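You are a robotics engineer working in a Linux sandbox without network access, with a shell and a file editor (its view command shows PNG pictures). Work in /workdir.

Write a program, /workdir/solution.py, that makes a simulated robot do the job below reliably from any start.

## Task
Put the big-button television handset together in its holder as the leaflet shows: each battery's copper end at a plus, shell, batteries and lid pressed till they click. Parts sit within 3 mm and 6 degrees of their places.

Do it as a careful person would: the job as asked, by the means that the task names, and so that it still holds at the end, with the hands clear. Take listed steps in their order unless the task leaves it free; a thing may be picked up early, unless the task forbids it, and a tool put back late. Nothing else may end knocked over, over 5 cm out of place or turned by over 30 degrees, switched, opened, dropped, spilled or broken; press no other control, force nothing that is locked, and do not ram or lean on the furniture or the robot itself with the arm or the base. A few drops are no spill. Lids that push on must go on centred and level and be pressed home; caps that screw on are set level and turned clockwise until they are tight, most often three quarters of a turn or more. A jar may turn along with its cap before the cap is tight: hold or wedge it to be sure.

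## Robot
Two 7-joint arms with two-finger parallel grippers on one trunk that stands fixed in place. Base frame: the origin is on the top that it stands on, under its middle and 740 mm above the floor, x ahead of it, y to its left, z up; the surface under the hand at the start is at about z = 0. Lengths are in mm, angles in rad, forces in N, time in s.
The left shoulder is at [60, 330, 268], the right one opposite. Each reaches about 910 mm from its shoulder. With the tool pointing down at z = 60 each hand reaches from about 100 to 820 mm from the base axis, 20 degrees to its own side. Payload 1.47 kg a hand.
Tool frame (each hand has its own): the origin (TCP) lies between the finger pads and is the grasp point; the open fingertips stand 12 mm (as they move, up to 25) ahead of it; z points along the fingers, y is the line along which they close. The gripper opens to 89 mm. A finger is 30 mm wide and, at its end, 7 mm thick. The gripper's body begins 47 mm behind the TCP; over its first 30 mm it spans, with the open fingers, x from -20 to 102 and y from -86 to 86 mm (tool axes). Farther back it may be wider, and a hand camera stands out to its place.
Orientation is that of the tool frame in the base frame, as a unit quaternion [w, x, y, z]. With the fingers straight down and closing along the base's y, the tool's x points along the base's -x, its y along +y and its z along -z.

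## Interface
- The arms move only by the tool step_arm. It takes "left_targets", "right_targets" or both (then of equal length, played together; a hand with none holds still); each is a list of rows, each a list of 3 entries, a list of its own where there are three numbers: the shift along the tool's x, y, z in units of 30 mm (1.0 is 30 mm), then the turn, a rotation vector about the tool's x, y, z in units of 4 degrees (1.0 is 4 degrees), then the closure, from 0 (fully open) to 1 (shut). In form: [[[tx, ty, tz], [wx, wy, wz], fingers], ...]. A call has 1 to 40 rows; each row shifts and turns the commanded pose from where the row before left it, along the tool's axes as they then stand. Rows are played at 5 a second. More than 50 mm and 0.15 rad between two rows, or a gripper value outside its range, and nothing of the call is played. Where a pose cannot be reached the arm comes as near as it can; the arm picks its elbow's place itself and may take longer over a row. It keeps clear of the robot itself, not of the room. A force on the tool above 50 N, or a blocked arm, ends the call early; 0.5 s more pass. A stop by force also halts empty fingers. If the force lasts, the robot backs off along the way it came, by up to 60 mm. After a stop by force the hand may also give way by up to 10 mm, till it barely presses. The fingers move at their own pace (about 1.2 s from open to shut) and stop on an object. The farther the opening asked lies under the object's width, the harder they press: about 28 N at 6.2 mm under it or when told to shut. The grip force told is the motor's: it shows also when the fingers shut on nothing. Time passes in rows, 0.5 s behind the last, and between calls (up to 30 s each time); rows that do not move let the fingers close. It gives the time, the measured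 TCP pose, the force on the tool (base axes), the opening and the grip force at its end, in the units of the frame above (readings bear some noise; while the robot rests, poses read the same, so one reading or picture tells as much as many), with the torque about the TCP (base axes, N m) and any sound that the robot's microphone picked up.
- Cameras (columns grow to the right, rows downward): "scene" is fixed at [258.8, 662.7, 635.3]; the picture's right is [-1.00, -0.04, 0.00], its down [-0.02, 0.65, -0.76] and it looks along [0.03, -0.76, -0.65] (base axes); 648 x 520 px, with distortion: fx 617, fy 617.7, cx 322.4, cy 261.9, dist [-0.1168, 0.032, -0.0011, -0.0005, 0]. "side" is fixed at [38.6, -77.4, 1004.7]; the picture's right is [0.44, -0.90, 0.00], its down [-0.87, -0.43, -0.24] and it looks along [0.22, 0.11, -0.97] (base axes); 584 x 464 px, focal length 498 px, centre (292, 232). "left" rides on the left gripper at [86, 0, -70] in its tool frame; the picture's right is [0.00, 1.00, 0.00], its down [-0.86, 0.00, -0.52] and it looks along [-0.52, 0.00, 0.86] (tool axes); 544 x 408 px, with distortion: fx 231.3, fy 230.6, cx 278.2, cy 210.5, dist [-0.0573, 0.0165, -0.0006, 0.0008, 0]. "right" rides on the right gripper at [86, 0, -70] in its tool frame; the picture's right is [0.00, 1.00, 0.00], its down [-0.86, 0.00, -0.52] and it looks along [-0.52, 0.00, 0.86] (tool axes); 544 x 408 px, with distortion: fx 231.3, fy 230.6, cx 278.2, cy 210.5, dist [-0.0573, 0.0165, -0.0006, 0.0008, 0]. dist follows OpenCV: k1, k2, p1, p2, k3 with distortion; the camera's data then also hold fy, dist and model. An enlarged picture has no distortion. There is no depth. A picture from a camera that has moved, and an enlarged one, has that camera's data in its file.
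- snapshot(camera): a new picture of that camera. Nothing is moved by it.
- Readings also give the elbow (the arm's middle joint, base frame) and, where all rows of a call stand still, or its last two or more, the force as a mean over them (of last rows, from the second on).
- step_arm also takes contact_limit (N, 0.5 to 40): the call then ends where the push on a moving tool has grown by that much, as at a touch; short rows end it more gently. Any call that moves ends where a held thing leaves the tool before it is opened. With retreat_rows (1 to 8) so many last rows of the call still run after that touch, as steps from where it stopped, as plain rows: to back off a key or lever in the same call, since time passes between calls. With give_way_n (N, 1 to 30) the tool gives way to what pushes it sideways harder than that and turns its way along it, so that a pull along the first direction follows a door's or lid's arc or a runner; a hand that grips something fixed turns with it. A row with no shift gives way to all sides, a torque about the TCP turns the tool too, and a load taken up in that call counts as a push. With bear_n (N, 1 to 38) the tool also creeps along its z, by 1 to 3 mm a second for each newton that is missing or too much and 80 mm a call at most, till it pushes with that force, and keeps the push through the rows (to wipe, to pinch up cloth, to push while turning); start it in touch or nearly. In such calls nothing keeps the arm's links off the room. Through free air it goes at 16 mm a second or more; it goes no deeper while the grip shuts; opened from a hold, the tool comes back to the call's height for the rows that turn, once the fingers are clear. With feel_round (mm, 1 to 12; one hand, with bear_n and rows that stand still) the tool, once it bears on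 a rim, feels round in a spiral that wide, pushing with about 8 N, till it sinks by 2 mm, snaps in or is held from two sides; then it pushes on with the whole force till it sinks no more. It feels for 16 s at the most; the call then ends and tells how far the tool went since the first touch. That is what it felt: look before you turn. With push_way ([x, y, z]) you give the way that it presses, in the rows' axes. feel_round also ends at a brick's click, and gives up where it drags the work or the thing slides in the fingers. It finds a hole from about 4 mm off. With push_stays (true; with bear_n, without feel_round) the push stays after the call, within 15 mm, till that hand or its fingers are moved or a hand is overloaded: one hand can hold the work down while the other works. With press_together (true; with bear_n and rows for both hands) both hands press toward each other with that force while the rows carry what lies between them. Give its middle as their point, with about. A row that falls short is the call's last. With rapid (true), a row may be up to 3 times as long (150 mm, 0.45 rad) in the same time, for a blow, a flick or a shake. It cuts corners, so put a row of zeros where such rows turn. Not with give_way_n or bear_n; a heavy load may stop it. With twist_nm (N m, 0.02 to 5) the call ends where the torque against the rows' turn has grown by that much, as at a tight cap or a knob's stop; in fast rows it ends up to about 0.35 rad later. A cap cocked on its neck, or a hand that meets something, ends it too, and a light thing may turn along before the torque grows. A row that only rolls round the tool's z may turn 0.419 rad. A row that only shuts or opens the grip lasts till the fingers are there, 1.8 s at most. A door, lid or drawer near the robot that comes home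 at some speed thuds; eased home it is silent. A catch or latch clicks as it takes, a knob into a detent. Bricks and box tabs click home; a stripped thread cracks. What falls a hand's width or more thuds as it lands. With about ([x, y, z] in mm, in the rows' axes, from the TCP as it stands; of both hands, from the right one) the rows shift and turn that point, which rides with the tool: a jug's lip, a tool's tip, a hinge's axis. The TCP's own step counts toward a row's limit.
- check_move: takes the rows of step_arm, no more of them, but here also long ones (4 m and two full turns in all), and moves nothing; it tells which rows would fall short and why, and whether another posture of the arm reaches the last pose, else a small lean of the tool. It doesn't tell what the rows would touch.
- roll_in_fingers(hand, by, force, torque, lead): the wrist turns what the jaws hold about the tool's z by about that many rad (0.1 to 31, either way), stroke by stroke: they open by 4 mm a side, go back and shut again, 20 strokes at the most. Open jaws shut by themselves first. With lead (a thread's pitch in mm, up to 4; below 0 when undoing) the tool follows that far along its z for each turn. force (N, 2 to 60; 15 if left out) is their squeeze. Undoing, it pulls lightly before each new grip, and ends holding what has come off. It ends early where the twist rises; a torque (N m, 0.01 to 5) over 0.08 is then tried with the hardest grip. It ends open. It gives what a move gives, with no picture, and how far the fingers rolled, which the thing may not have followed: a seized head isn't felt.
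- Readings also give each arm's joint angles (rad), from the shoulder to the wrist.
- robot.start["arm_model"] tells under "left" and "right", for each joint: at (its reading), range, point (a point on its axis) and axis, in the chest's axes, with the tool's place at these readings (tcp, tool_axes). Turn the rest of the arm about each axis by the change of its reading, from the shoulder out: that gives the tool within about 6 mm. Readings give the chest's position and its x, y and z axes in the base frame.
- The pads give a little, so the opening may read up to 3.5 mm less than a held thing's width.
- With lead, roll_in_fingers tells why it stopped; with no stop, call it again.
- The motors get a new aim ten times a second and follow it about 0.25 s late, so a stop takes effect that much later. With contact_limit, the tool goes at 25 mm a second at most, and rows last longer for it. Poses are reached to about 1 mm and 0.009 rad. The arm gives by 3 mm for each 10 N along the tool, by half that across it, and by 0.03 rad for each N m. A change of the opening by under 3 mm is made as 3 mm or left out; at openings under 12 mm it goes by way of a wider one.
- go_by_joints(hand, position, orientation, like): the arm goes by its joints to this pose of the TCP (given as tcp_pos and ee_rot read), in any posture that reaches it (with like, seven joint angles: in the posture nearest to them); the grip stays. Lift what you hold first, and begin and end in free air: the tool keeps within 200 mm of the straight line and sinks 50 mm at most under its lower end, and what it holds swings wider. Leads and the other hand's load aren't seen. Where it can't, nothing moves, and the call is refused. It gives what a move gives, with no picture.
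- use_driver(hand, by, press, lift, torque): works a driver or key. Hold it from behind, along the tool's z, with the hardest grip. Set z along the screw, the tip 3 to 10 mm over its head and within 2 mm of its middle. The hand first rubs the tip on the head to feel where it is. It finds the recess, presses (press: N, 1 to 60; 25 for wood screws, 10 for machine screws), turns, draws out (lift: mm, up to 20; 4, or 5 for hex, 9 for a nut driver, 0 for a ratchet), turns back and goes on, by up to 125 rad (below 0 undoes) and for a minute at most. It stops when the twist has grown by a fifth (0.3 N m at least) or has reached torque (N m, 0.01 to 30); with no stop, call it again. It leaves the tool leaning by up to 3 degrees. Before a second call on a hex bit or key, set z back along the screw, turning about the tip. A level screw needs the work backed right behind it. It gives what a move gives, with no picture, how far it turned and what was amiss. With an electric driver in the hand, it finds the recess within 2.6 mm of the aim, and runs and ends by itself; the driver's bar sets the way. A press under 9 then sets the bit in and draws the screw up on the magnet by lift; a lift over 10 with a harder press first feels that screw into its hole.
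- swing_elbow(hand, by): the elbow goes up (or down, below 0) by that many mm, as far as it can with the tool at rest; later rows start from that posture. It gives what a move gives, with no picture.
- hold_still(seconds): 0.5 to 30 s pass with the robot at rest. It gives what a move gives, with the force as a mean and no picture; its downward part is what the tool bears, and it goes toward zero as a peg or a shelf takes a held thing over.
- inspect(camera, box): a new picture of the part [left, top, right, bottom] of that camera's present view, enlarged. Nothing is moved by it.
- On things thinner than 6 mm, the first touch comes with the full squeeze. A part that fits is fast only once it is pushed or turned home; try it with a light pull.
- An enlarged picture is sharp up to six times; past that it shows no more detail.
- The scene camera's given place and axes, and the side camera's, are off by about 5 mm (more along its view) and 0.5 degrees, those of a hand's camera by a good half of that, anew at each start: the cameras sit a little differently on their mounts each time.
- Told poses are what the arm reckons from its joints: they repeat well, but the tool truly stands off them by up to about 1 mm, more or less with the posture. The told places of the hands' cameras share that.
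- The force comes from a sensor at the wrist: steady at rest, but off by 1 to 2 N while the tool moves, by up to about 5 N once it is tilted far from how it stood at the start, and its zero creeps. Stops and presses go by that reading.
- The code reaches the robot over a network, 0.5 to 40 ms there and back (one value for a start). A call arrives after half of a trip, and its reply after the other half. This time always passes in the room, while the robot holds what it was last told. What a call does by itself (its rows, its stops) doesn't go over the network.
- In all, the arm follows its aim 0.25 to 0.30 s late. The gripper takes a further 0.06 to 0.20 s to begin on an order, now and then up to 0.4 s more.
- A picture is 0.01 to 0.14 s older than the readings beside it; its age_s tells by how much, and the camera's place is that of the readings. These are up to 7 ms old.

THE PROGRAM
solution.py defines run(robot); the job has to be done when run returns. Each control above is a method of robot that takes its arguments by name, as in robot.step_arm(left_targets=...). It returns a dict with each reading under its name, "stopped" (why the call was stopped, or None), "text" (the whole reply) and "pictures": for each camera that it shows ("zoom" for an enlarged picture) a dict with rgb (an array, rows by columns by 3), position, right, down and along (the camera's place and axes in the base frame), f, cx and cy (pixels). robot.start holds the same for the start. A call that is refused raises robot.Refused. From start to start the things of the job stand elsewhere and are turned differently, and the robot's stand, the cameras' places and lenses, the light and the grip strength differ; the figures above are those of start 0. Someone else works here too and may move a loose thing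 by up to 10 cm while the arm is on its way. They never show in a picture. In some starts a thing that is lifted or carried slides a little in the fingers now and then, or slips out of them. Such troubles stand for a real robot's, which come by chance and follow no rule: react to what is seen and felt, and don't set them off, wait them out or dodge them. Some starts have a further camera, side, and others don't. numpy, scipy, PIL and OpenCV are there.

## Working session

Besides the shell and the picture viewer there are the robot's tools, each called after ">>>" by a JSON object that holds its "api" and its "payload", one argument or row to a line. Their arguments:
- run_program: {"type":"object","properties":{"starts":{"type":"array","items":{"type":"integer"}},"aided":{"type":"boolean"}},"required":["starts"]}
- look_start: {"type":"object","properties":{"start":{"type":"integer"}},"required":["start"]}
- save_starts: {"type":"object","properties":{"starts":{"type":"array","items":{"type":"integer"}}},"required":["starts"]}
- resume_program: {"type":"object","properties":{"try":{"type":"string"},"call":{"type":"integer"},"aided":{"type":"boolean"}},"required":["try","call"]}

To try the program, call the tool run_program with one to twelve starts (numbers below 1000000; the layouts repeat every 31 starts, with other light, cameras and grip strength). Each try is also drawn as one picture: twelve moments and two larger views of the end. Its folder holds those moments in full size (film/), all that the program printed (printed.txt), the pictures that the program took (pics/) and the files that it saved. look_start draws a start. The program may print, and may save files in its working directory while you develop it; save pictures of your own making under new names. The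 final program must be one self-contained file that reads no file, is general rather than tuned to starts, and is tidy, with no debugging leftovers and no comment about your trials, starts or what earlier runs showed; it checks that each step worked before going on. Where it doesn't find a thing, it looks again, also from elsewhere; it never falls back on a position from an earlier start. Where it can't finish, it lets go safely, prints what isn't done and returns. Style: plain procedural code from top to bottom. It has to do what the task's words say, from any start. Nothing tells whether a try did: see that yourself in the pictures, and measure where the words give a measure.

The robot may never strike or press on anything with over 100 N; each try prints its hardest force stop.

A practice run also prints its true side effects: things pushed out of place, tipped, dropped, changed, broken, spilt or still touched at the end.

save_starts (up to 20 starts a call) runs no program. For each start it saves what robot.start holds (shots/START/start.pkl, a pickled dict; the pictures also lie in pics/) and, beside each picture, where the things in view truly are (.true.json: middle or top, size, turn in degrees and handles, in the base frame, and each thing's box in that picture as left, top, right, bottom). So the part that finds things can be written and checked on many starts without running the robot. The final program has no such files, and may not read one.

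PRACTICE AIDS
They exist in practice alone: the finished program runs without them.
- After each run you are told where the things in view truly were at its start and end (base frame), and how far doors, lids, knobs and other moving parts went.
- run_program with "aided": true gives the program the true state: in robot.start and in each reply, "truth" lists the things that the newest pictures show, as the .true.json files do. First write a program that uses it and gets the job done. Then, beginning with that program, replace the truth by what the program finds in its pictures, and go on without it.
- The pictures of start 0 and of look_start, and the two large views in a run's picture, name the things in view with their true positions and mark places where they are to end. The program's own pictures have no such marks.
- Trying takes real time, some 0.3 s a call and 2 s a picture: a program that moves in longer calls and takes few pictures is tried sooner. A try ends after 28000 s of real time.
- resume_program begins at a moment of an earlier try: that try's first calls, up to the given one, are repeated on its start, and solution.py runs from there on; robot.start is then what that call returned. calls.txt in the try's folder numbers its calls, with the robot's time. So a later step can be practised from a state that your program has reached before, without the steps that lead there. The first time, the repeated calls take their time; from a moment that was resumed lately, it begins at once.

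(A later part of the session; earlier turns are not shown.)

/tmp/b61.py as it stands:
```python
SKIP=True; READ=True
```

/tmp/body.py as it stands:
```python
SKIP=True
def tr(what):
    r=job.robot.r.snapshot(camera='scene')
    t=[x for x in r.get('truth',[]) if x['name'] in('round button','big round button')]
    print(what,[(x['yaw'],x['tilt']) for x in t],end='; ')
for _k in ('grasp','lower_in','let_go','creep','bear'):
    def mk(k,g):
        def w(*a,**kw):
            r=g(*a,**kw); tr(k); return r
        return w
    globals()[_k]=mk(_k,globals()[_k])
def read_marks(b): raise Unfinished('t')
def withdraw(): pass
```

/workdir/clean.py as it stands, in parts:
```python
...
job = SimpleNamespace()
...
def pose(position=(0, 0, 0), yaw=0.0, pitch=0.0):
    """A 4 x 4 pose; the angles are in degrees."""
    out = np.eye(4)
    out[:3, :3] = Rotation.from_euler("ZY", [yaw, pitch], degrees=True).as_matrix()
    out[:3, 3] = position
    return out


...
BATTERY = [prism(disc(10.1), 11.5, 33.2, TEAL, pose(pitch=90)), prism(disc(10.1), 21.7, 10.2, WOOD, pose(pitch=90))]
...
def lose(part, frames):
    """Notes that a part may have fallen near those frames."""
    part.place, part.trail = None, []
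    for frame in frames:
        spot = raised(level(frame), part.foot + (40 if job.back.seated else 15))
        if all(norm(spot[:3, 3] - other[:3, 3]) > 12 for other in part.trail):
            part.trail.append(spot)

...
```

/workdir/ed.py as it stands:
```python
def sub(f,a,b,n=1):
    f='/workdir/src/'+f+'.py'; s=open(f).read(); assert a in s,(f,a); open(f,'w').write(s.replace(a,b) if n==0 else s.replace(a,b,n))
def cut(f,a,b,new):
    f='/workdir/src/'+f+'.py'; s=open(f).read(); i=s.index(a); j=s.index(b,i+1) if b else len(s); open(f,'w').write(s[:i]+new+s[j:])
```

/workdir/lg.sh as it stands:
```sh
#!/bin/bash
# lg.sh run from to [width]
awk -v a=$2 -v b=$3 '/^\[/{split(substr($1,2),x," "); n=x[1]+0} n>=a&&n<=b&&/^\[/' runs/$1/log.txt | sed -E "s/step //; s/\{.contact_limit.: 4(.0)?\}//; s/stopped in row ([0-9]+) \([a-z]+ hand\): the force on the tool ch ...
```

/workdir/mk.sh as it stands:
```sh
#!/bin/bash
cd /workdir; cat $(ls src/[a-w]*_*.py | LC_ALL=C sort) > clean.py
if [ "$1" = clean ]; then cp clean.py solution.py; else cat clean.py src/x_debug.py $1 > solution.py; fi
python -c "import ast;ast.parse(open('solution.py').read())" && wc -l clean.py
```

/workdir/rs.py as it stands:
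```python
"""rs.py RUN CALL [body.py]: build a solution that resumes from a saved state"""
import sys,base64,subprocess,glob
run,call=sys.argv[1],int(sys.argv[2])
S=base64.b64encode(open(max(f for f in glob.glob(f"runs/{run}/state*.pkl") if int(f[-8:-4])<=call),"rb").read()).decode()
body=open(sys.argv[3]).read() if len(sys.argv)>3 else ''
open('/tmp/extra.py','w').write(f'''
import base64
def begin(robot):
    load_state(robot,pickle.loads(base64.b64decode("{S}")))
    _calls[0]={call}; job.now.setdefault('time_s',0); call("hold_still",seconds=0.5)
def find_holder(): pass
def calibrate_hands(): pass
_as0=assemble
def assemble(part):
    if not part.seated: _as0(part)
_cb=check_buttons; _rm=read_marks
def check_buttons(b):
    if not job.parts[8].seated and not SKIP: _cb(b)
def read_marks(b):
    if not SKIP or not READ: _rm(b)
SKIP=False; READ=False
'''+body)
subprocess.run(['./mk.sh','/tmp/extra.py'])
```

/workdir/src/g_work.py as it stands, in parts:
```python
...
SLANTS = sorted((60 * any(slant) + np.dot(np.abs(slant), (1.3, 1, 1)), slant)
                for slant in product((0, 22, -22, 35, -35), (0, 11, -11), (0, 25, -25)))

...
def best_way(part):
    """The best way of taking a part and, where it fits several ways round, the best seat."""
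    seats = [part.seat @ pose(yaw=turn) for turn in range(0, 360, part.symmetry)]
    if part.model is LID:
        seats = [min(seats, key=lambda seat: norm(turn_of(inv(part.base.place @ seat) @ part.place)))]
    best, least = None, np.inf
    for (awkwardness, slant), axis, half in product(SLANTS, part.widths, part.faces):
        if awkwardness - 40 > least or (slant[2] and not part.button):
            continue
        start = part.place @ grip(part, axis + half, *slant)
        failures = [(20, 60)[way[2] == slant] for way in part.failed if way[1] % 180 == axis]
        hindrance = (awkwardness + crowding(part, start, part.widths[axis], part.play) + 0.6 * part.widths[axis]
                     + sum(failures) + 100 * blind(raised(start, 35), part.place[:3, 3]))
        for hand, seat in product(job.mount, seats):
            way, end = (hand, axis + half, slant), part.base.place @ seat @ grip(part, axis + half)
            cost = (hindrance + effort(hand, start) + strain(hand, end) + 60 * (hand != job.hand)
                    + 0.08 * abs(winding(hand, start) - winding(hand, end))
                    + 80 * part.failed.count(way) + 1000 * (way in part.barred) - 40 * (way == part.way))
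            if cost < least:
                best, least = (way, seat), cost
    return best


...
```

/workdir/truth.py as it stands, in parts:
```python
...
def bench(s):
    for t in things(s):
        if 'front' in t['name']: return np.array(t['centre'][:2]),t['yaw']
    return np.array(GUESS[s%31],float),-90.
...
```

```bash
cd /workdir && ./lg.sh 036_start61 365 575 200 | grep "drag\|touch\|====\|fit#.*0\.[89]. "  | head -70
```

```text
[367 519s] ==== plan first battery left 180 (0, 0, 0) TRAIL (-11.59,-51.52,3.89 y-17.20 t2.5,-0.6)
[375 532s] fit#2 identify* BATTERY 0.77 (-11.89,-49.55,1.83 y-17.24 t-0.7,-2.7) d (0.77,1.84,-3.50 y0.97 t-0.7,-2.7)
[378 537s] fit#3 identify* BATTERY 0.87 (-11.79,-51.17,4.64 y-19.99 t4.0,-1.8) d (-4.45,-1.64,2.74 y-2.73 t4.6,1.0)
[379 545s] l set_opening/touch/drag 1 (-6.29,-32.18,86.48 y72.82 t-14.8,0.1) F [ 0. -0.1 0.2] o 0.0 J0.7,0.1,0.2 
[380 549s] l go/touch 17 (2.74,-60.00,75.28 y174.90 t0.2,-0.0) F [0. 0. 0.4] o 0.0 J0.8,0.2,0.2 
[381 552s] l creep/touch/drag 14 (3.34,-59.00,35.18 y174.90 t0.2,-0.0) F [ 0. -0.2 0.8] o 0.0 J0.8,0.3,0.2 TOUCH 13
[382 556s] l drag 17 (-12.94,-87.56,24.68 y174.90 t0.3,-0.3) F [ 3.1 -0.3 5. ] o 0.0 J0.8,0.2,0.2 {'bear_n': 4, 'give_way_n': 8} 
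[383 558s] l slide/lift/drag 4 (-14.14,-89.56,52.38 y174.90 t0.1,0.2) F [ 0. -0.2 0. ] o 0.0 J0.8,0.1,0.2 
[387 561s] fit#6 identify* BATTERY 0.80 (-13.18,-53.41,2.13 y-17.16 t-0.4,-2.2) d (0.67,1.91,-3.20 y0.51 t-0.4,-2.2)
[390 567s] fit#7 identify* BATTERY 0.93 (-12.89,-54.43,3.88 y-18.25 t1.1,0.0) d (-4.44,-0.95,1.72 y-1.08 t1.4,2.3)
[391 567s] ==== plan first battery left 90 (0, 0, 0) TRAIL (-12.89,-54.43,3.88 y-18.25 t1.1,0.0)
[399 579s] fit#10 identify* BATTERY 0.84 (-13.39,-55.46,2.41 y-17.47 t2.0,-0.0) d (0.36,0.38,-2.92 y0.56 t2.0,-0.0)
[402 585s] fit#11 identify* BATTERY 0.86 (-12.96,-54.89,4.40 y-19.84 t3.6,0.0) d (-4.70,0.67,1.98 y-2.37 t1.6,-0.1)
[403 585s] ==== plan first battery left 180 (0, 11, 0) TRAIL (-12.96,-54.89,4.40 y-19.84 t3.6,0.0)
[414 606s] fit#15 identify* BATTERY 0.91 (-13.04,-54.50,3.69 y-18.33 t1.4,0.0) d (-4.62,-0.80,1.92 y-1.13 t2.0,0.0)
[415 606s] ==== plan first battery left 180 (35, 11, 0) TRAIL (-13.04,-54.50,3.69 y-18.33 t1.4,0.0)
[426 629s] fit#19 identify* BATTERY 0.93 (-13.10,-54.19,3.86 y-18.29 t1.3,0.0) d (-4.83,-0.81,2.35 y-1.03 t1.9,2.8)
[427 636s] l set_opening/touch/drag 1 (-7.50,-35.97,86.68 y73.04 t-14.9,0.1) F [-0.1 -0.3 0.4] o 0.0 J0.6,0.1,0.4 
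[428 640s] l go/touch 17 (-6.36,-59.08,73.68 y176.77 t0.2,-0.0) F [-0.1 -0.2 0.1] o 0.0 J0.7,0.1,0.3 
[429 643s] l creep/touch/drag 14 (-6.46,-59.68,35.08 y176.60 t0.1,-0.1) F [-0.1 -0.2 0.9] o 0.0 J0.7,0.2,0.3 TOUCH 12
[430 647s] l drag 17 (-36.01,-77.10,26.98 y176.60 t0.1,-0.1) F [-0.1 -0.1 0.2] o 0.0 J0.6,0.2,0.3 {'bear_n': 4, 'give_way_n': 8} 
[431 648s] l slide/lift/drag 4 (-36.21,-77.50,55.88 y176.60 t0.1,-0.1) F [ 0.1 -0.2 -0.1] o 0.0 J0.6,0.1,0.4 
[435 652s] fit#22 identify* BATTERY 0.85 (-16.72,-56.44,2.48 y-17.68 t-0.1,-2.9) d (0.29,1.51,-2.85 y1.38 t-0.1,-2.9)
[438 657s] fit#23 identify* BATTERY 0.93 (-16.53,-57.04,3.87 y-18.36 t1.5,0.0) d (-4.64,-0.59,1.35 y-0.68 t1.5,2.9)
[439 657s] ==== plan first battery left 270 (0, 0, 0) TRAIL (-16.53,-57.04,3.87 y-18.36 t1.5,0.0)
[447 673s] fit#25 identify* BATTERY 0.48 (-26.81,-57.35,1.25 y164.11 t-3.2,-2.1) d (-0.53,2.46,-4.08 y0.88 t-3.2,-2.1)
[447 673s] fit#26 identify* BATTERY 0.72 (-17.04,-60.27,1.53 y-15.91 t2.5,2.6) d (0.73,-2.43,-3.80 y0.85 t2.5,2.6)
[450 679s] fit#27 identify* BATTERY 0.85 (-16.54,-58.01,3.58 y-17.23 t2.3,0.4) d (-5.05,2.40,1.94 y-1.22 t-0.1,-2.3)
[451 679s] ==== plan first battery left 180 (22, 11, 0) TRAIL (-16.54,-58.01,3.58 y-17.23 t2.3,0.4)
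[462 700s] fit#31 identify* BATTERY 0.93 (-16.48,-57.11,3.57 y-18.33 t1.4,0.0) d (-4.46,-0.86,2.15 y-1.28 t1.9,2.9)
[463 700s] ==== plan first battery left 90 (35, 11, 0) TRAIL (-16.48,-57.11,3.57 y-18.33 t1.4,0.0)
[471 713s] fit#34 identify* BATTERY 0.83 (-16.88,-58.08,2.38 y-17.48 t2.1,0.0) d (0.41,0.50,-2.95 y0.44 t2.1,0.0)
[474 719s] fit#35 identify* BATTERY 0.87 (-16.65,-57.25,3.85 y-18.43 t1.5,-2.2) d (-4.98,0.85,1.47 y-0.87 t-0.6,-2.2)
[475 727s] l set_opening/touch/drag 1 (-11.71,-40.56,87.88 y72.66 t-15.1,-0.0) F [-0.1 -0.2 0.3] o 0.0 J1.0,0.0,-0.1 
[476 731s] l go/touch 17 (-18.16,-59.45,73.68 y176.36 t-0.2,0.1) F [-0.1 -0.1 0.2] o 0.0 J1.0,0.1,-0.1 
[477 734s] l creep/touch/drag 15 (-17.96,-59.05,34.88 y176.36 t-0.2,0.1) F [-0.2 -0.2 0.4] o 0.0 J1.1,0.2,-0.1 TOUCH 12
[478 738s] l drag 17 (-53.46,-59.55,32.88 y176.44 t-0.2,0.2) F [ 0. -0.3 0.1] o 0.0 J1.1,0.1,-0.2 {'bear_n': 4, 'give_way_n': 8} 
[479 739s] l slide/lift/drag 4 (-52.76,-59.65,63.18 y176.44 t0.0,0.0) F [ 0. -0.1 -0.2] o 0.0 J1.1,0.1,-0.2 
[483 743s] fit#38 identify* BATTERY 0.83 (-17.72,-56.02,2.83 y-18.70 t0.4,0.0) d (0.59,1.58,-2.50 y-0.12 t0.4,0.0)
[486 748s] fit#39 identify* BATTERY 0.91 (-17.69,-56.90,4.10 y-19.95 t2.4,0.0) d (-4.68,-0.82,1.26 y-1.24 t2.0,0.0)
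[487 748s] ==== plan first battery left 0 (0, -11, 0) TRAIL (-17.69,-56.90,4.10 y-19.95 t2.4,0.0)
[495 768s] fit#42 identify* BATTERY 0.81 (-17.91,-57.48,2.51 y-18.20 t3.3,0.0) d (1.47,-0.29,-2.82 y-0.14 t3.3,0.0)
[498 774s] fit#43 identify* BATTERY 0.83 (-17.72,-57.35,3.64 y-18.22 t1.7,0.0) d (-4.80,0.18,1.12 y-0.02 t-1.6,0.0)
[499 774s] ==== plan first battery left 270 (-22, -11, 0) TRAIL (-17.72,-57.35,3.64 y-18.22 t1.7,0.0)
[508 787s] fit#45 identify* BATTERY 0.49 (-27.88,-56.72,0.97 y163.30 t-3.6,-2.9) d (-0.95,2.07,-4.36 y0.90 t-3.6,-2.9)
[508 787s] fit#46 identify* BATTERY 0.72 (-18.16,-59.73,1.41 y-16.72 t2.8,2.6) d (1.12,-2.00,-3.92 y0.89 t2.8,2.6)
[511 793s] fit#47 identify* BATTERY 0.81 (-17.67,-57.62,3.82 y-18.22 t2.4,0.0) d (-5.03,2.28,2.31 y-1.38 t-0.3,-2.7)
[511 793s] fit#48 identify* BATTERY 0.54 (-27.25,-54.46,3.69 y161.98 t-5.1,-0.9) d (5.11,-2.54,2.67 y-1.21 t-2.4,1.8)
[512 793s] ==== plan first battery left 0 (-22, -11, 0) TRAIL (-17.67,-57.62,3.82 y-18.22 t2.4,0.0)
[520 810s] fit#50 identify* BATTERY 0.83 (-17.81,-57.48,2.53 y-18.24 t3.2,-0.1) d (1.39,-0.44,-2.80 y0.12 t3.2,-0.1)
[523 816s] fit#51 identify* BATTERY 0.84 (-17.66,-57.50,3.37 y-18.16 t1.1,-0.1) d (-4.80,0.03,0.83 y0.08 t-2.1,-0.0)
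[524 824s] l set_opening/touch/drag 1 (-36.41,-112.40,67.18 y-108.19 t14.9,0.3) F [-0.2 -0.1 0.2] o 0.0 J0.9,-0.1,0.2 
[525 827s] l go/touch 15 (-18.27,-61.25,72.68 y176.77 t-0.1,-0.2) F [-0.2 0. 0.2] o 0.0 J1.0,0.1,0.0 
[526 830s] l creep/touch/drag 15 (-18.36,-59.65,34.98 y176.84 t-0.1,-0.2) F [-0.1 0. 0.3] o 0.0 J1.0,0.2,-0.1 TOUCH 13
[527 834s] l drag 17 (-48.61,-78.06,25.78 y176.84 t-0.1,-0.1) F [ 0.1 -0.2 0.1] o 0.0 J1.0,0.1,-0.1 {'bear_n': 4, 'give_way_n': 8} 
[528 836s] l slide/lift/drag 4 (-48.51,-77.76,55.48 y176.84 t-0.1,-0.1) F [-0.2 -0.2 0. ] o 0.0 J1.0,0.1,-0.1 
[532 840s] fit#54 identify* BATTERY 0.82 (-19.57,-59.14,2.35 y-18.47 t0.1,-0.0) d (0.56,1.75,-2.98 y-0.31 t0.1,-0.0)
[535 845s] fit#55 identify* BATTERY 0.93 (-19.59,-59.74,3.89 y-19.13 t1.2,0.0) d (-4.83,-0.58,1.54 y-0.66 t1.1,0.0)
[540 870s] ==== plan first battery right 90 (0, 11, 0) TRAIL (-19.59,-59.74,3.89 y-19.13 t1.2,0.0)
[553 898s] ==== plan first battery right 0 (0, 0, 0) (-19.32,-89.90,5.25 y-19.13 t0.0,0.0)
[555 900s] fit#57 measure_base BACK 0.97 (-0.32,0.55,22.96 y-0.14 t-0.0,-0.0) d (-1.36,-0.78,-0.00 y0.09 t0.0,0.0)
[555 900s] fit#58 measure_base BACK 0.96 (-0.34,0.53,22.96 y-0.15 t-0.0,-0.0) d (0.12,0.20,0.00 y0.08 t0.0,0.0)
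```

```bash
cd /workdir && python - <<'E'
from ed import *
sub('g_work','(0, 11, -11), (0, 25, -25)))','(0, 11, -11), (0, 12, -12, 25, -25)))')
sub('g_work','''        if awkwardness - 40 > least or (slant[2] and not part.button):''','''        if awkwardness - 40 > least or (slant[2] and not (part.button or (part.model is BATTERY and axis))):''')
E
python rs.py 034_start61 329 /tmp/b61.py
```

```text
1295 clean.py
```

>>> {"api": "resume_program", "payload": {
  "try": "034_start61",
  "call": 329
}}

```text
start 61: the program ran to its end; ended at 634 s after 105 calls; force stops 0; side effects: none; picture: runs/037_start61/film.png
truly, at the start (base frame, mm): round button middle [456.0, 77.0, 8.0], turned 8.0 degrees; rocker button middle [255.0, 152.0, 8.0], turned -155.0 degrees; rocker button middle [378.0, 152.0, 8.0], turned -112.0 degrees; big round button middle [312.0, 124.0, 8.0], turned -54.0 degrees; square button middle [450.0, 238.0, 8.0], turned 173.0 degrees; square button middle [124.0, -71.0, 8.0], turned 96.0 degrees; square button middle [248.0, 201.0, 8.0], turned 2.0 degrees; square button middle [260.0, 32.0, 8.0], turned -10.0 degrees; circuit board middle [462.0, -48.0, 17.0], turned -89.0 degrees; handset back shell middle [211.0, -97.0, 10.0], turned 89.0 degrees; copper-ended battery middle [137.0, -138.0, 5.0], turned -155.0 degrees; copper-ended battery middle [389.0, -286.0, 10.0], turned 120.0 degrees; battery lid middle [452.0, -222.0, 18.0], turned -79.0 degrees; battery rest middle [403.0, -231.0, 9.0], turned -79.0 degrees; handset front shell middle [355.0, -40.0, 24.0], turned -90.0 degrees; router middle [574.0, -338.0, 80.0], turned -90.0 degrees
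truly, at the end (base frame, mm): round button middle [367.0, -112.0, 19.0], turned 0.0 degrees; rocker button middle [343.0, -79.0, 19.0], turned 90.0 degrees; rocker button middle [368.0, -79.0, 19.0], turned -90.0 degrees; big round button middle [355.0, -42.0, 19.0], turned -89.0 degrees; square button middle [368.0, -9.0, 19.0], turned 179.0 degrees; square button middle [343.0, -9.0, 19.0], turned 90.0 degrees; square button middle [368.0, 19.0, 19.0], turned 0.0 degrees; square button middle [343.0, 19.0, 19.0], turned 0.0 degrees; circuit board middle [356.0, -39.0, 32.0], turned -90.0 degrees; handset back shell middle [356.0, -39.0, 33.0], turned -90.0 degrees; copper-ended battery middle [349.0, 10.0, 37.0], turned -90.0 degrees; copper-ended battery middle [363.0, 10.0, 37.0], turned 90.0 degrees; battery lid middle [356.0, 10.0, 43.0], turned -90.0 degrees; network plug middle [410.0, -523.0, 7.0], turned -90.0 degrees; video lead middle [293.0, -405.0, 3.0]
340 down first battery; 348 go held thing l; 352 down first battery; 354 show first battery; 371 down first battery; The handset is put together.
```

```bash
cd /workdir && cat /tmp/b48.py; cat > /tmp/b43.py <<'E'
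SKIP=True
_b=begin
def begin(robot):
    _b(robot); lose(job.back,[job.bench@pose((14,-23,0),18),job.bench])
E
python rs.py 034_start43 271 /tmp/b43.py
```

```text
SKIP=True; READ=True
_b=begin
def begin(robot):
    _b(robot); p=job.parts[11]; job.aim[job.hand]=tool(job.hand); job.closure[job.hand]=0.3
    seat=job.back.place@p.seat
    lose(p,[job.bench@pose((x,y,57),170) for x,y in ((20,-10),(0,-3),(-23,4),(-48,8))]+[seat])
1295 clean.py
```

>>> {"api": "resume_program", "payload": {
  "try": "034_start43",
  "call": 271
}}

```text
start 43: the program ran to its end; ended at 588 s after 112 calls; force stops 0; side effects: none; picture: runs/038_start43/film.png
truly, at the start (base frame, mm): round button middle [300.0, 325.0, 8.0], turned 81.0 degrees; rocker button middle [412.0, 204.0, 8.0], turned -167.0 degrees; rocker button middle [195.0, 433.0, 8.0], turned -100.0 degrees; big round button middle [384.0, 302.0, 8.0], turned 17.0 degrees; square button middle [211.0, 367.0, 8.0], turned -85.0 degrees; square button middle [501.0, 387.0, 8.0], turned -108.0 degrees; square button middle [258.0, 269.0, 8.0], turned -164.0 degrees; square button middle [420.0, 359.0, 8.0], turned 19.0 degrees; circuit board middle [315.0, 540.0, 17.0], turned 48.0 degrees; handset back shell middle [619.0, 450.0, 10.0], turned -177.0 degrees; copper-ended battery middle [624.0, 673.0, 5.0], turned -165.0 degrees; copper-ended battery middle [513.0, 657.0, 13.0], turned 63.0 degrees; battery lid middle [456.0, 687.0, 18.0], turned 63.0 degrees; handset leaflet middle [210.0, 670.0, 133.0], turned 45.0 degrees; handset front shell middle [414.0, 492.0, 24.0], turned 45.0 degrees; battery rest middle [500.0, 664.0, 9.0], turned 63.0 degrees
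truly, at the end (base frame, mm): round button middle [458.0, 551.0, 19.0], turned 135.0 degrees; rocker button middle [434.0, 528.0, 19.0], turned -135.0 degrees; rocker button middle [452.0, 511.0, 19.0], turned -135.0 degrees; big round button middle [416.0, 493.0, 19.0], turned 46.0 degrees; square button middle [385.0, 479.0, 19.0], turned -45.0 degrees; square button middle [402.0, 462.0, 19.0], turned -135.0 degrees; square button middle [365.0, 459.0, 19.0], turned -135.0 degrees; square button middle [382.0, 442.0, 19.0], turned 45.0 degrees; circuit board middle [414.0, 491.0, 32.0], turned 45.0 degrees; handset back shell middle [414.0, 492.0, 33.0], turned 45.0 degrees; copper-ended battery middle [385.0, 452.0, 37.0], turned 45.0 degrees; copper-ended battery middle [375.0, 462.0, 37.0], turned -135.0 degrees; battery lid middle [380.0, 457.0, 43.0], turned 45.0 degrees
274 go ; 292 down back shell; The handset is put together.
```

```bash
cd /workdir && sed -i 's/(14,-23,0),18/(-26,-28,0),10/' /tmp/b43.py; python rs.py 034_start44 318 /tmp/b43.py
```

```text
1295 clean.py
```

>>> {"api": "resume_program", "payload": {
  "try": "034_start44",
  "call": 318
}}

```text
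start 44: the program ran to its end; ended at 618 s after 137 calls; force stops 0; side effects: none; picture: runs/039_start44/film.png
truly, at the start (base frame, mm): round button middle [358.0, -30.0, 8.0], turned 176.0 degrees; rocker button middle [240.0, 79.0, 8.0], turned 117.0 degrees; rocker button middle [385.0, 157.0, 8.0], turned -17.0 degrees; big round button middle [187.0, 9.0, 8.0], turned 60.0 degrees; square button middle [390.0, 80.0, 8.0], turned -127.0 degrees; square button middle [186.0, 91.0, 8.0], turned -156.0 degrees; square button middle [382.0, 43.0, 8.0], turned -69.0 degrees; square button middle [280.0, 102.0, 8.0], turned -113.0 degrees; circuit board middle [410.0, -90.0, 17.0], turned -90.0 degrees; handset back shell middle [97.0, -148.0, 10.0], turned -27.0 degrees; copper-ended battery middle [247.0, -346.0, 13.0], turned -14.0 degrees; copper-ended battery middle [235.0, -228.0, 5.0], turned 39.0 degrees; battery lid middle [352.0, -297.0, 18.0], turned -82.0 degrees; router middle [524.0, -388.0, 80.0], turned -90.0 degrees; handset leaflet middle [552.0, -42.0, 133.0], turned -89.0 degrees; disc player middle [524.0, -512.0, 43.0], turned -90.0 degrees
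truly, at the end (base frame, mm): round button middle [316.0, -162.0, 19.0], turned -179.0 degrees; rocker button middle [317.0, -129.0, 19.0], turned 90.0 degrees; rocker button middle [292.0, -130.0, 19.0], turned -90.0 degrees; big round button middle [304.0, -91.0, 19.0], turned 1.0 degrees; square button middle [317.0, -59.0, 19.0], turned -90.0 degrees; square button middle [292.0, -59.0, 19.0], turned -180.0 degrees; square button middle [317.0, -31.0, 19.0], turned -90.0 degrees; square button middle [292.0, -31.0, 19.0], turned -90.0 degrees; circuit board middle [304.0, -89.0, 32.0], turned -90.0 degrees; handset back shell middle [305.0, -89.0, 33.0], turned -90.0 degrees; copper-ended battery middle [312.0, -40.0, 37.0], turned 90.0 degrees; copper-ended battery middle [298.0, -40.0, 37.0], turned -90.0 degrees; battery lid middle [305.0, -40.0, 44.0], turned -90.0 degrees; network plug middle [360.0, -573.0, 7.0], turned -90.0 degrees; video lead middle [244.0, -455.0, 3.0]; video plug middle [358.0, -507.0, 6.0], turned -90.0 degrees
321 go ; 340 down back shell; 386 go ; The handset is put together.
```

```bash
cd /workdir && ./lg.sh 039_start44 380 392 200 | cut -c1-190; ./lg.sh 038_start43 273 276 200; ./mk.sh
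```

```text
[380 470s] swin l straighten/plan/pick_up 0 (-49.42,18.61,112.57 y90.16 t-15.2,-0.1) F [-0.2 -0.1 0. ] o 88.5 J1.6,0.6,-0.7 {'hand': 'left', 'by': 300} 
[381 470s] ==== plan first battery left 270 (0, 0, 0) (138.56,-71.01,5.32 y128.76 t0.0,0.0)
[382 471s] swin l straighten/go/hover 0 (-49.42,18.61,112.57 y90.16 t-15.2,-0.1) F [-0.2 -0.1 0.1] o 88.5 J1.6,0.6,-0.7 {'hand': 'left', 'by': 300} 
[383 477s] l go/hover 26 (-50.15,-8.09,92.87 y-94.29 t-0.2,0.2) F [ 0. -0.4 -0.2] o 59.5 J1.8,1.5,-1.7 
[384 478s] l slide/lift/change_postur 8 (-52.55,-7.68,125.87 y-94.29 t-0.3,0.2) F [ 0.2 -0.4 0.2] o 59.5 J1.8,1.4,-1.7 
[385 479s] swin l straighten/go/hover 0 (-52.45,-7.68,125.77 y-94.29 t-0.3,0.2) F [ 0.1 -0.3 0.2] o 59.5 J1.8,1.4,-1.7 {'hand': 'left', 'by': 300} 
[386 480s] l go/hover 2 (-52.65,-7.48,119.47 y-94.29 t-0.3,0.2) F [ 0.2 -0.5 0.2] o 59.5 J1.8,1.4,-1.7 
[386 480s] GO FAILED left (-48.31,-8.74,92.76 y-90.22 t-0.0,0.0) at (-52.65,-7.48,119.47 y-94.29 t-0.3,0.2) [ 1.84 1.39 -1.69 1.82 -1.77 -1.64 3.06]
[387 481s] l slide/lift/change_postur 6 (-55.15,-7.38,138.87 y-94.40 t-0.4,0.8) F [-0.1 -0.4 0. ] o 63.7 J1.8,1.4,-1.7 
[388 484s] go_b l change_posture/straighte 0 (-52.65,-7.78,169.97 y-94.29 t-0.3,0.4) F [-0.1 -0.3 0. ] o 63.7 J0.9,-0.0,0.1 {'hand': 'left', 'position': [298.1, -37.1, 170], 'orientation': [
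[389 491s] l go/hover 31 (137.60,-71.15,59.87 y38.51 t0.1,0.2) F [-0.2 -0.3 0.4] o 63.7 J0.8,0.7,0.5 
[390 491s] fit#12 locate BATTERY 0.69 (138.89,-71.58,5.32 y129.04 t-0.0,0.0) d (-0.65,0.10,-0.01 y0.28 t-0.0,-0.0)
[391 495s] l creep/grasp 14 (138.80,-71.65,25.47 y38.92 t0.1,0.3) F [-0.4 -0.2 0.1] o 50.4 J0.9,0.7,0.5 
[392 497s] l set_opening/holding/gras 1 (138.50,-71.25,25.67 y38.92 t-0.1,0.0) F [ 0. -0.3 0.1] o 44.4 J0.9,0.7,0.5 
[274 380s] l go/look_down 5 (40.05,-10.66,219.53 y-0.20 t14.6,-0.1) F [ 0.2 0.1 -0.1] o 88.9 J-0.4,0.1,-0.1 
[274 380s] GO FAILED left (7.00,40.66,223.29 y90.00 t15.0,0.0) at (40.05,-10.66,219.53 y-0.20 t14.6,-0.1) [-0.41 0.07 -0.07 1.95 0.08 1.36 -2.87]
[276 381s] l go/look_down 3 (3.28,-11.29,229.63 y-0.09 t0.3,-0.2) F [0.4 0.1 0.4] o 88.9 J-0.4,-0.2,-0.0 
1295 clean.py
```

>>> {"api": "run_program", "payload": {
  "starts": [63,67,70,74,75,79,83,86]
}}

```text
start 63: the program ran to its end; ended at 445 s after 314 calls; force stops 0; side effects: none; picture: runs/040_start63/film.png
truly, at the start (base frame, mm): round button middle [410.0, 248.0, 8.0], turned -117.0 degrees; rocker button middle [245.0, 257.0, 8.0], turned -148.0 degrees; rocker button middle [300.0, 310.0, 8.0], turned 121.0 degrees; big round button middle [244.0, 161.0, 8.0], turned -111.0 degrees; square button middle [464.0, 381.0, 8.0], turned 116.0 degrees; square button middle [359.0, 202.0, 8.0], turned -145.0 degrees; square button middle [472.0, 194.0, 8.0], turned 67.0 degrees; square button middle [423.0, 163.0, 8.0], turned -39.0 degrees; circuit board middle [452.0, 35.0, 17.0], turned -90.0 degrees; handset back shell middle [127.0, 144.0, 10.0], turned -77.0 degrees; copper-ended battery middle [311.0, -144.0, 13.0], turned -106.0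 degrees; copper-ended battery middle [266.0, -57.0, 5.0], turned 157.0 degrees; battery lid middle [416.0, -174.0, 18.0], turned -106.0 degrees; handset front shell middle [355.0, 60.0, 24.0], turned -90.0 degrees; battery rest middle [368.0, -160.0, 9.0], turned -106.0 degrees; ribbed rest middle [452.0, 35.0, 6.0], turned -90.0 degrees
truly, at the end (base frame, mm): round button middle [366.0, -12.0, 19.0], turned 173.0 degrees; rocker button middle [368.0, 21.0, 19.0], turned 89.0 degrees; big round button middle [355.0, 59.0, 19.0], turned -90.0 degrees; square button middle [368.0, 91.0, 19.0], turned 90.0 degrees; square button middle [343.0, 91.0, 19.0], turned -180.0 degrees; square button middle [368.0, 119.0, 19.0], turned 90.0 degrees; square button middle [343.0, 119.0, 19.0], turned -90.0 degrees; circuit board middle [356.0, 61.0, 32.0], turned -90.0 degrees; handset back shell middle [356.0, 61.0, 33.0], turned -90.0 degrees; copper-ended battery middle [348.0, 110.0, 37.0], turned -90.0 degrees; copper-ended battery middle [362.0, 110.0, 37.0], turned 90.0 degrees; battery lid middle [355.0, 110.0, 43.0], turned -90.0 degrees
124 loca orange; The handset is put together.

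start 67: the program ran to its end; ended at 383 s after 283 calls; force stops 0; side effects: none; picture: runs/040_start67/film.png
truly, at the start (base frame, mm): round button middle [469.0, 128.0, 8.0], turned 22.0 degrees; rocker button middle [301.0, 256.0, 8.0], turned -100.0 degrees; rocker button middle [412.0, 170.0, 8.0], turned -113.0 degrees; big round button middle [326.0, 131.0, 8.0], turned -78.0 degrees; square button middle [526.0, 174.0, 8.0], turned 92.0 degrees; square button middle [281.0, 123.0, 8.0], turned 178.0 degrees; square button middle [368.0, 245.0, 8.0], turned 16.0 degrees; square button middle [402.0, 120.0, 8.0], turned 109.0 degrees; circuit board middle [458.0, -19.0, 17.0], turned -91.0 degrees; handset back shell middle [158.0, 20.0, 10.0], turned 82.0 degrees; copper-ended battery middle [230.0, -254.0, 13.0], turned -88.0 degrees; copper-ended battery middle [297.0, -264.0, 13.0], turned -82.0 degrees; battery lid middle [361.0, -256.0, 18.0], turned -82.0 degrees; handset front shell middle [355.0, -40.0, 24.0], turned -90.0 degrees; handset leaflet middle [609.0, -66.0, 133.0], turned -88.0 degrees; ribbed rest middle [458.0, -19.0, 6.0], turned -91.0 degrees
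truly, at the end (base frame, mm): round button middle [367.0, -113.0, 19.0], turned 2.0 degrees; rocker button middle [368.0, -81.0, 19.0], turned -90.0 degrees; rocker button middle [343.0, -80.0, 19.0], turned -90.0 degrees; big round button middle [355.0, -42.0, 19.0], turned -90.0 degrees; square button middle [368.0, -10.0, 19.0], turned 90.0 degrees; square button middle [343.0, -10.0, 19.0], turned -180.0 degrees; square button middle [368.0, 18.0, 19.0], turned 0.0 degrees; square button middle [343.0, 18.0, 19.0], turned 90.0 degrees; circuit board middle [355.0, -40.0, 32.0], turned -90.0 degrees; handset back shell middle [356.0, -41.0, 33.0], turned -90.0 degrees; copper-ended battery middle [349.0, 8.0, 37.0], turned -90.0 degrees; copper-ended battery middle [363.0, 8.0, 37.0], turned 90.0 degrees; battery lid middle [356.0, 8.0, 43.0], turned -90.0 degrees; network plug middle [410.0, -523.0, 7.0], turned -90.0 degrees; video lead middle [293.0, -405.0, 3.0]
The handset is put together.

start 70: the program ran to its end; ended at 586 s after 410 calls; force stops 0; side effects: none; picture: runs/040_start70/film.png
truly, at the start (base frame, mm): round button middle [477.0, 231.0, 8.0], turned -91.0 degrees; rocker button middle [221.0, 202.0, 8.0], turned -123.0 degrees; rocker button middle [265.0, 279.0, 8.0], turned -64.0 degrees; big round button middle [242.0, 142.0, 8.0], turned -58.0 degrees; square button middle [426.0, 262.0, 8.0], turned -82.0 degrees; square button middle [283.0, 66.0, 8.0], turned -39.0 degrees; square button middle [397.0, 219.0, 8.0], turned -52.0 degrees; square button middle [318.0, 229.0, 8.0], turned 37.0 degrees; circuit board middle [445.0, 47.0, 17.0], turned -91.0 degrees; handset back shell middle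 [139.0, 91.0, 10.0], turned -93.0 degrees; copper-ended battery middle [257.0, -49.0, 5.0], turned 151.0 degrees; copper-ended battery middle [364.0, -165.0, 13.0], turned -83.0 degrees; battery lid middle [428.0, -157.0, 18.0], turned -83.0 degrees; router middle [574.0, -238.0, 80.0], turned -90.0 degrees; handset leaflet middle [607.0, 95.0, 133.0], turned -91.0 degrees; battery rest middle [378.0, -163.0, 9.0], turned -83.0 degrees
truly, at the end (base frame, mm): round button middle [366.0, -13.0, 19.0], turned -91.0 degrees; rocker button middle [343.0, 20.0, 19.0], turned -90.0 degrees; rocker button middle [368.0, 20.0, 19.0], turned 90.0 degrees; big round button middle [356.0, 58.0, 19.0], turned -88.0 degrees; square button middle [368.0, 90.0, 19.0], turned -90.0 degrees; square button middle [343.0, 90.0, 19.0], turned 0.0 degrees; square button middle [368.0, 118.0, 19.0], turned -90.0 degrees; square button middle [343.0, 118.0, 19.0], turned 0.0 degrees; circuit board middle [355.0, 60.0, 32.0], turned -90.0 degrees; handset back shell middle [355.0, 60.0, 33.0], turned -90.0 degrees; copper-ended battery middle [349.0, 109.0, 37.0], turned -90.0 degrees; copper-ended battery middle [363.0, 109.0, 37.0], turned 90.0 degrees; battery lid middle [356.0, 108.0, 44.0], turned -91.0 degrees
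93 gras second rocker; 116 down second rocker; 129 show second rocker; 147 down second rocker; 206 go held thing l; 210 down yellow; 212 show yellow; 229 tip yellow; 267 show first rocker; 276 show first rocker; 279 show first rocker; The handset is put together.

start 74: the program ran to its end; ended at 494 s after 327 calls; force stops 0; side effects: none; picture: runs/040_start74/film.png
truly, at the start (base frame, mm): round button middle [300.0, 325.0, 8.0], turned 81.0 degrees; rocker button middle [412.0, 204.0, 8.0], turned -167.0 degrees; rocker button middle [195.0, 433.0, 8.0], turned -100.0 degrees; big round button middle [384.0, 302.0, 8.0], turned 17.0 degrees; square button middle [211.0, 367.0, 8.0], turned -85.0 degrees; square button middle [501.0, 387.0, 8.0], turned -108.0 degrees; square button middle [258.0, 269.0, 8.0], turned -164.0 degrees; square button middle [420.0, 359.0, 8.0], turned 19.0 degrees; circuit board middle [315.0, 540.0, 17.0], turned 48.0 degrees; handset back shell middle [619.0, 450.0, 10.0], turned -177.0 degrees; copper-ended battery middle [624.0, 673.0, 5.0], turned -165.0 degrees; copper-ended battery middle [513.0, 657.0, 13.0], turned 63.0 degrees; battery lid middle [456.0, 687.0, 18.0], turned 63.0 degrees; handset front shell middle [414.0, 492.0, 24.0], turned 45.0 degrees; handset leaflet middle [210.0, 670.0, 133.0], turned 45.0 degrees; ribbed rest middle [315.0, 540.0, 6.0], turned 48.0 degrees
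truly, at the end (base frame, mm): round button middle [458.0, 550.0, 19.0], turned 139.0 degrees; rocker button middle [451.0, 511.0, 19.0], turned -135.0 degrees; big round button middle [415.0, 492.0, 19.0], turned 45.0 degrees; square button middle [384.0, 479.0, 19.0], turned -45.0 degrees; square button middle [402.0, 461.0, 19.0], turned -135.0 degrees; square button middle [364.0, 459.0, 19.0], turned -135.0 degrees; square button middle [382.0, 441.0, 19.0], turned 45.0 degrees; circuit board middle [414.0, 491.0, 32.0], turned 45.0 degrees; handset back shell middle [414.0, 491.0, 33.0], turned 45.0 degrees; copper-ended battery middle [384.0, 451.0, 37.0], turned 45.0 degrees; copper-ended battery middle [374.0, 461.0, 37.0], turned -135.0 degrees; battery lid middle [379.0, 456.0, 43.0], turned 45.0 degrees
87 down second rocker; 124 down orange; 162 down yellow; 227 gras back shell; The handset is put together.

start 75: the program ran to its end; ended at 432 s after 320 calls; force stops 0; side effects: none; picture: runs/040_start75/film.png
truly, at the start (base frame, mm): round button middle [358.0, -30.0, 8.0], turned 176.0 degrees; rocker button middle [240.0, 79.0, 8.0], turned 117.0 degrees; rocker button middle [385.0, 157.0, 8.0], turned -17.0 degrees; big round button middle [187.0, 9.0, 8.0], turned 60.0 degrees; square button middle [390.0, 80.0, 8.0], turned -127.0 degrees; square button middle [186.0, 91.0, 8.0], turned -156.0 degrees; square button middle [382.0, 43.0, 8.0], turned -69.0 degrees; square button middle [280.0, 102.0, 8.0], turned -113.0 degrees; circuit board middle [410.0, -90.0, 17.0], turned -90.0 degrees; handset back shell middle [97.0, -148.0, 10.0], turned -27.0 degrees; copper-ended battery middle [247.0, -346.0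, 13.0], turned -14.0 degrees; copper-ended battery middle [235.0, -228.0, 5.0], turned 39.0 degrees; battery lid middle [352.0, -297.0, 18.0], turned -82.0 degrees; handset leaflet middle [552.0, -42.0, 133.0], turned -89.0 degrees; handset front shell middle [305.0, -90.0, 24.0], turned -90.0 degrees; router middle [524.0, -388.0, 80.0], turned -90.0 degrees
truly, at the end (base frame, mm): round button middle [317.0, -163.0, 19.0], turned 180.0 degrees; rocker button middle [318.0, -130.0, 19.0], turned 90.0 degrees; rocker button middle [293.0, -130.0, 19.0], turned -90.0 degrees; big round button middle [305.0, -92.0, 19.0], turned 0.0 degrees; square button middle [318.0, -60.0, 19.0], turned -90.0 degrees; square button middle [293.0, -60.0, 19.0], turned 180.0 degrees; square button middle [318.0, -32.0, 19.0], turned -90.0 degrees; square button middle [293.0, -32.0, 19.0], turned -91.0 degrees; circuit board middle [306.0, -90.0, 32.0], turned -90.0 degrees; handset back shell middle [306.0, -90.0, 33.0], turned -90.0 degrees; copper-ended battery middle [313.0, -41.0, 37.0], turned 90.0 degrees; copper-ended battery middle [299.0, -41.0, 37.0], turned -90.0 degrees; battery lid middle [306.0, -42.0, 44.0], turned -90.0 degrees; network plug middle [360.0, -573.0, 7.0], turned -90.0 degrees; video lead middle [244.0, -455.0, 3.0]; video plug middle [358.0, -507.0, 6.0], turned -90.0 degrees
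73 down round; 250 sits first battery; 256 down first battery; The handset is put together.

start 79: the program ran to its end; ended at 506 s after 337 calls; force stops 0; side effects: none; picture: runs/040_start79/film.png
truly, at the start (base frame, mm): round button middle [526.0, -213.0, 8.0], turned 22.0 degrees; rocker button middle [353.0, -247.0, 8.0], turned -101.0 degrees; rocker button middle [435.0, -68.0, 8.0], turned -83.0 degrees; big round button middle [431.0, -232.0, 8.0], turned -40.0 degrees; square button middle [432.0, -144.0, 8.0], turned -3.0 degrees; square button middle [426.0, -302.0, 8.0], turned -175.0 degrees; square button middle [324.0, -182.0, 8.0], turned -128.0 degrees; square button middle [548.0, -181.0, 8.0], turned -31.0 degrees; circuit board middle [638.0, -288.0, 17.0], turned -48.0 degrees; handset back shell middle [438.0, -461.0, 10.0], turned 162.0 degrees; copper-ended battery middle [590.0, -513.0, 5.0], turned -134.0 degrees; copper-ended battery middle [695.0, -521.0, 13.0], turned -32.0 degrees; battery lid middle [729.0, -466.0, 18.0], turned -32.0 degrees; handset front shell middle [562.0, -343.0, 24.0], turned -45.0 degrees; battery rest middle [702.0, -508.0, 9.0], turned -32.0 degrees; ribbed rest middle [638.0, -288.0, 6.0], turned -48.0 degrees
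truly, at the end (base frame, mm): round button middle [621.0, -387.0, 19.0], turned 51.0 degrees; rocker button middle [599.0, -363.0, 19.0], turned -45.0 degrees; rocker button middle [582.0, -381.0, 19.0], turned 135.0 degrees; big round button middle [564.0, -345.0, 19.0], turned -45.0 degrees; square button middle [550.0, -314.0, 19.0], turned -45.0 degrees; square button middle [532.0, -331.0, 19.0], turned -136.0 degrees; square button middle [530.0, -294.0, 19.0], turned -135.0 degrees; square button middle [512.0, -311.0, 19.0], turned -45.0 degrees; circuit board middle [563.0, -344.0, 32.0], turned -45.0 degrees; handset back shell middle [562.0, -344.0, 33.0], turned -45.0 degrees; copper-ended battery middle [523.0, -314.0, 37.0], turned -45.0 degrees; copper-ended battery middle [533.0, -304.0, 37.0], turned 135.0 degrees; battery lid middle [528.0, -309.0, 43.0], turned -45.0 degrees
74 go held thing l; 78 down second rocker; 80 show second rocker; 93 gras second rocker; 114 tip second rocker; 134 tip second rocker; The handset is put together.

start 83: the program ran to its end; ended at 483 s after 352 calls; force stops 0; side effects: none; picture: runs/040_start83/film.png
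truly, at the start (base frame, mm): round button middle [454.0, -21.0, 8.0], turned -100.0 degrees; rocker button middle [266.0, 64.0, 8.0], turned 147.0 degrees; rocker button middle [404.0, 88.0, 8.0], turned -94.0 degrees; big round button middle [214.0, -81.0, 8.0], turned -115.0 degrees; square button middle [425.0, 140.0, 8.0], turned -21.0 degrees; square button middle [302.0, -19.0, 8.0], turned 80.0 degrees; square button middle [318.0, 127.0, 8.0], turned 105.0 degrees; square button middle [393.0, 44.0, 8.0], turned 27.0 degrees; circuit board middle [443.0, -169.0, 17.0], turned -90.0 degrees; handset back shell middle [135.0, -149.0, 10.0], turned -3.0 degrees; copper-ended battery middle [220.0, -331.0, 5.0], turned 61.0 degrees; copper-ended battery middle [334.0, -288.0, 13.0], turned 156.0 degrees; battery lid middle [405.0, -325.0, 18.0], turned -90.0 degrees; handset leaflet middle [604.0, -52.0, 133.0], turned -90.0 degrees; battery rest middle [355.0, -325.0, 9.0], turned -90.0 degrees; router middle [574.0, -438.0, 80.0], turned -90.0 degrees
truly, at the end (base frame, mm): round button middle [366.0, -212.0, 19.0], turned -90.0 degrees; rocker button middle [368.0, -179.0, 19.0], turned 90.0 degrees; rocker button middle [343.0, -179.0, 19.0], turned -91.0 degrees; big round button middle [355.0, -142.0, 19.0], turned 180.0 degrees; square button middle [368.0, -109.0, 19.0], turned 0.0 degrees; square button middle [343.0, -109.0, 19.0], turned 90.0 degrees; square button middle [368.0, -81.0, 19.0], turned 90.0 degrees; square button middle [343.0, -81.0, 19.0], turned 0.0 degrees; circuit board middle [356.0, -139.0, 32.0], turned -90.0 degrees; handset back shell middle [356.0, -139.0, 33.0], turned -90.0 degrees; copper-ended battery middle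 [363.0, -90.0, 37.0], turned 90.0 degrees; copper-ended battery middle [349.0, -90.0, 37.0], turned -90.0 degrees; battery lid middle [356.0, -90.0, 44.0], turned -90.0 degrees; video lead middle [293.0, -505.0, 3.0]; network plug middle [410.0, -623.0, 7.0], turned -90.0 degrees; video plug middle [407.0, -557.0, 6.0], turned -90.0 degrees
127 loca green; 215 go held thing l; 219 down back shell; 222 show back shell; 287 go held thing l; 290 down second battery; 307 down second battery; 327 go ; The handset is put together.

start 86: the program ran to its end; ended at 507 s after 359 calls; force stops 0; side effects: none; picture: runs/040_start86/film.png
truly, at the start (base frame, mm): round button middle [448.0, 125.0, 8.0], turned -17.0 degrees; rocker button middle [111.0, 97.0, 8.0], turned 115.0 degrees; rocker button middle [448.0, 201.0, 8.0], turned -112.0 degrees; big round button middle [281.0, 139.0, 8.0], turned -20.0 degrees; square button middle [310.0, 219.0, 8.0], turned 141.0 degrees; square button middle [277.0, -38.0, 8.0], turned 21.0 degrees; square button middle [377.0, 218.0, 8.0], turned -66.0 degrees; square button middle [399.0, 137.0, 8.0], turned -89.0 degrees; circuit board middle [447.0, -19.0, 17.0], turned -94.0 degrees; handset back shell middle [192.0, 10.0, 10.0], turned 101.0 degrees; copper-ended battery middle [234.0, -180.0, 10.0], turned 22.0 degrees; copper-ended battery middle [194.0, -286.0, 5.0], turned 34.0 degrees; battery lid middle [379.0, -214.0, 18.0], turned -94.0 degrees; handset front shell middle [355.0, -40.0, 24.0], turned -90.0 degrees; handset leaflet middle [609.0, -61.0, 133.0], turned -87.0 degrees; ribbed rest middle [447.0, -19.0, 6.0], turned -94.0 degrees
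truly, at the end (base frame, mm): round button middle [366.0, -113.0, 19.0], turned 0.0 degrees; rocker button middle [368.0, -81.0, 19.0], turned 89.0 degrees; rocker button middle [343.0, -81.0, 19.0], turned -90.0 degrees; big round button middle [355.0, -43.0, 19.0], turned 0.0 degrees; square button middle [368.0, -10.0, 19.0], turned 90.0 degrees; square button middle [343.0, -10.0, 19.0], turned 0.0 degrees; square button middle [368.0, 18.0, 19.0], turned -90.0 degrees; square button middle [343.0, 18.0, 19.0], turned -90.0 degrees; circuit board middle [355.0, -41.0, 32.0], turned -90.0 degrees; handset back shell middle [356.0, -41.0, 33.0], turned -90.0 degrees; copper-ended battery middle [363.0, 8.0, 37.0], turned 90.0 degrees; copper-ended battery middle [349.0, 8.0, 37.0], turned -90.0 degrees; battery lid middle [356.0, 8.0, 44.0], turned -90.0 degrees; network plug middle [410.0, -523.0, 7.0], turned -90.0 degrees; video lead middle [293.0, -405.0, 3.0]
66 go held thing l; 70 down round; 72 show round; 89 down round; 266 gras first battery; 300 down first battery; The handset is put together.
```

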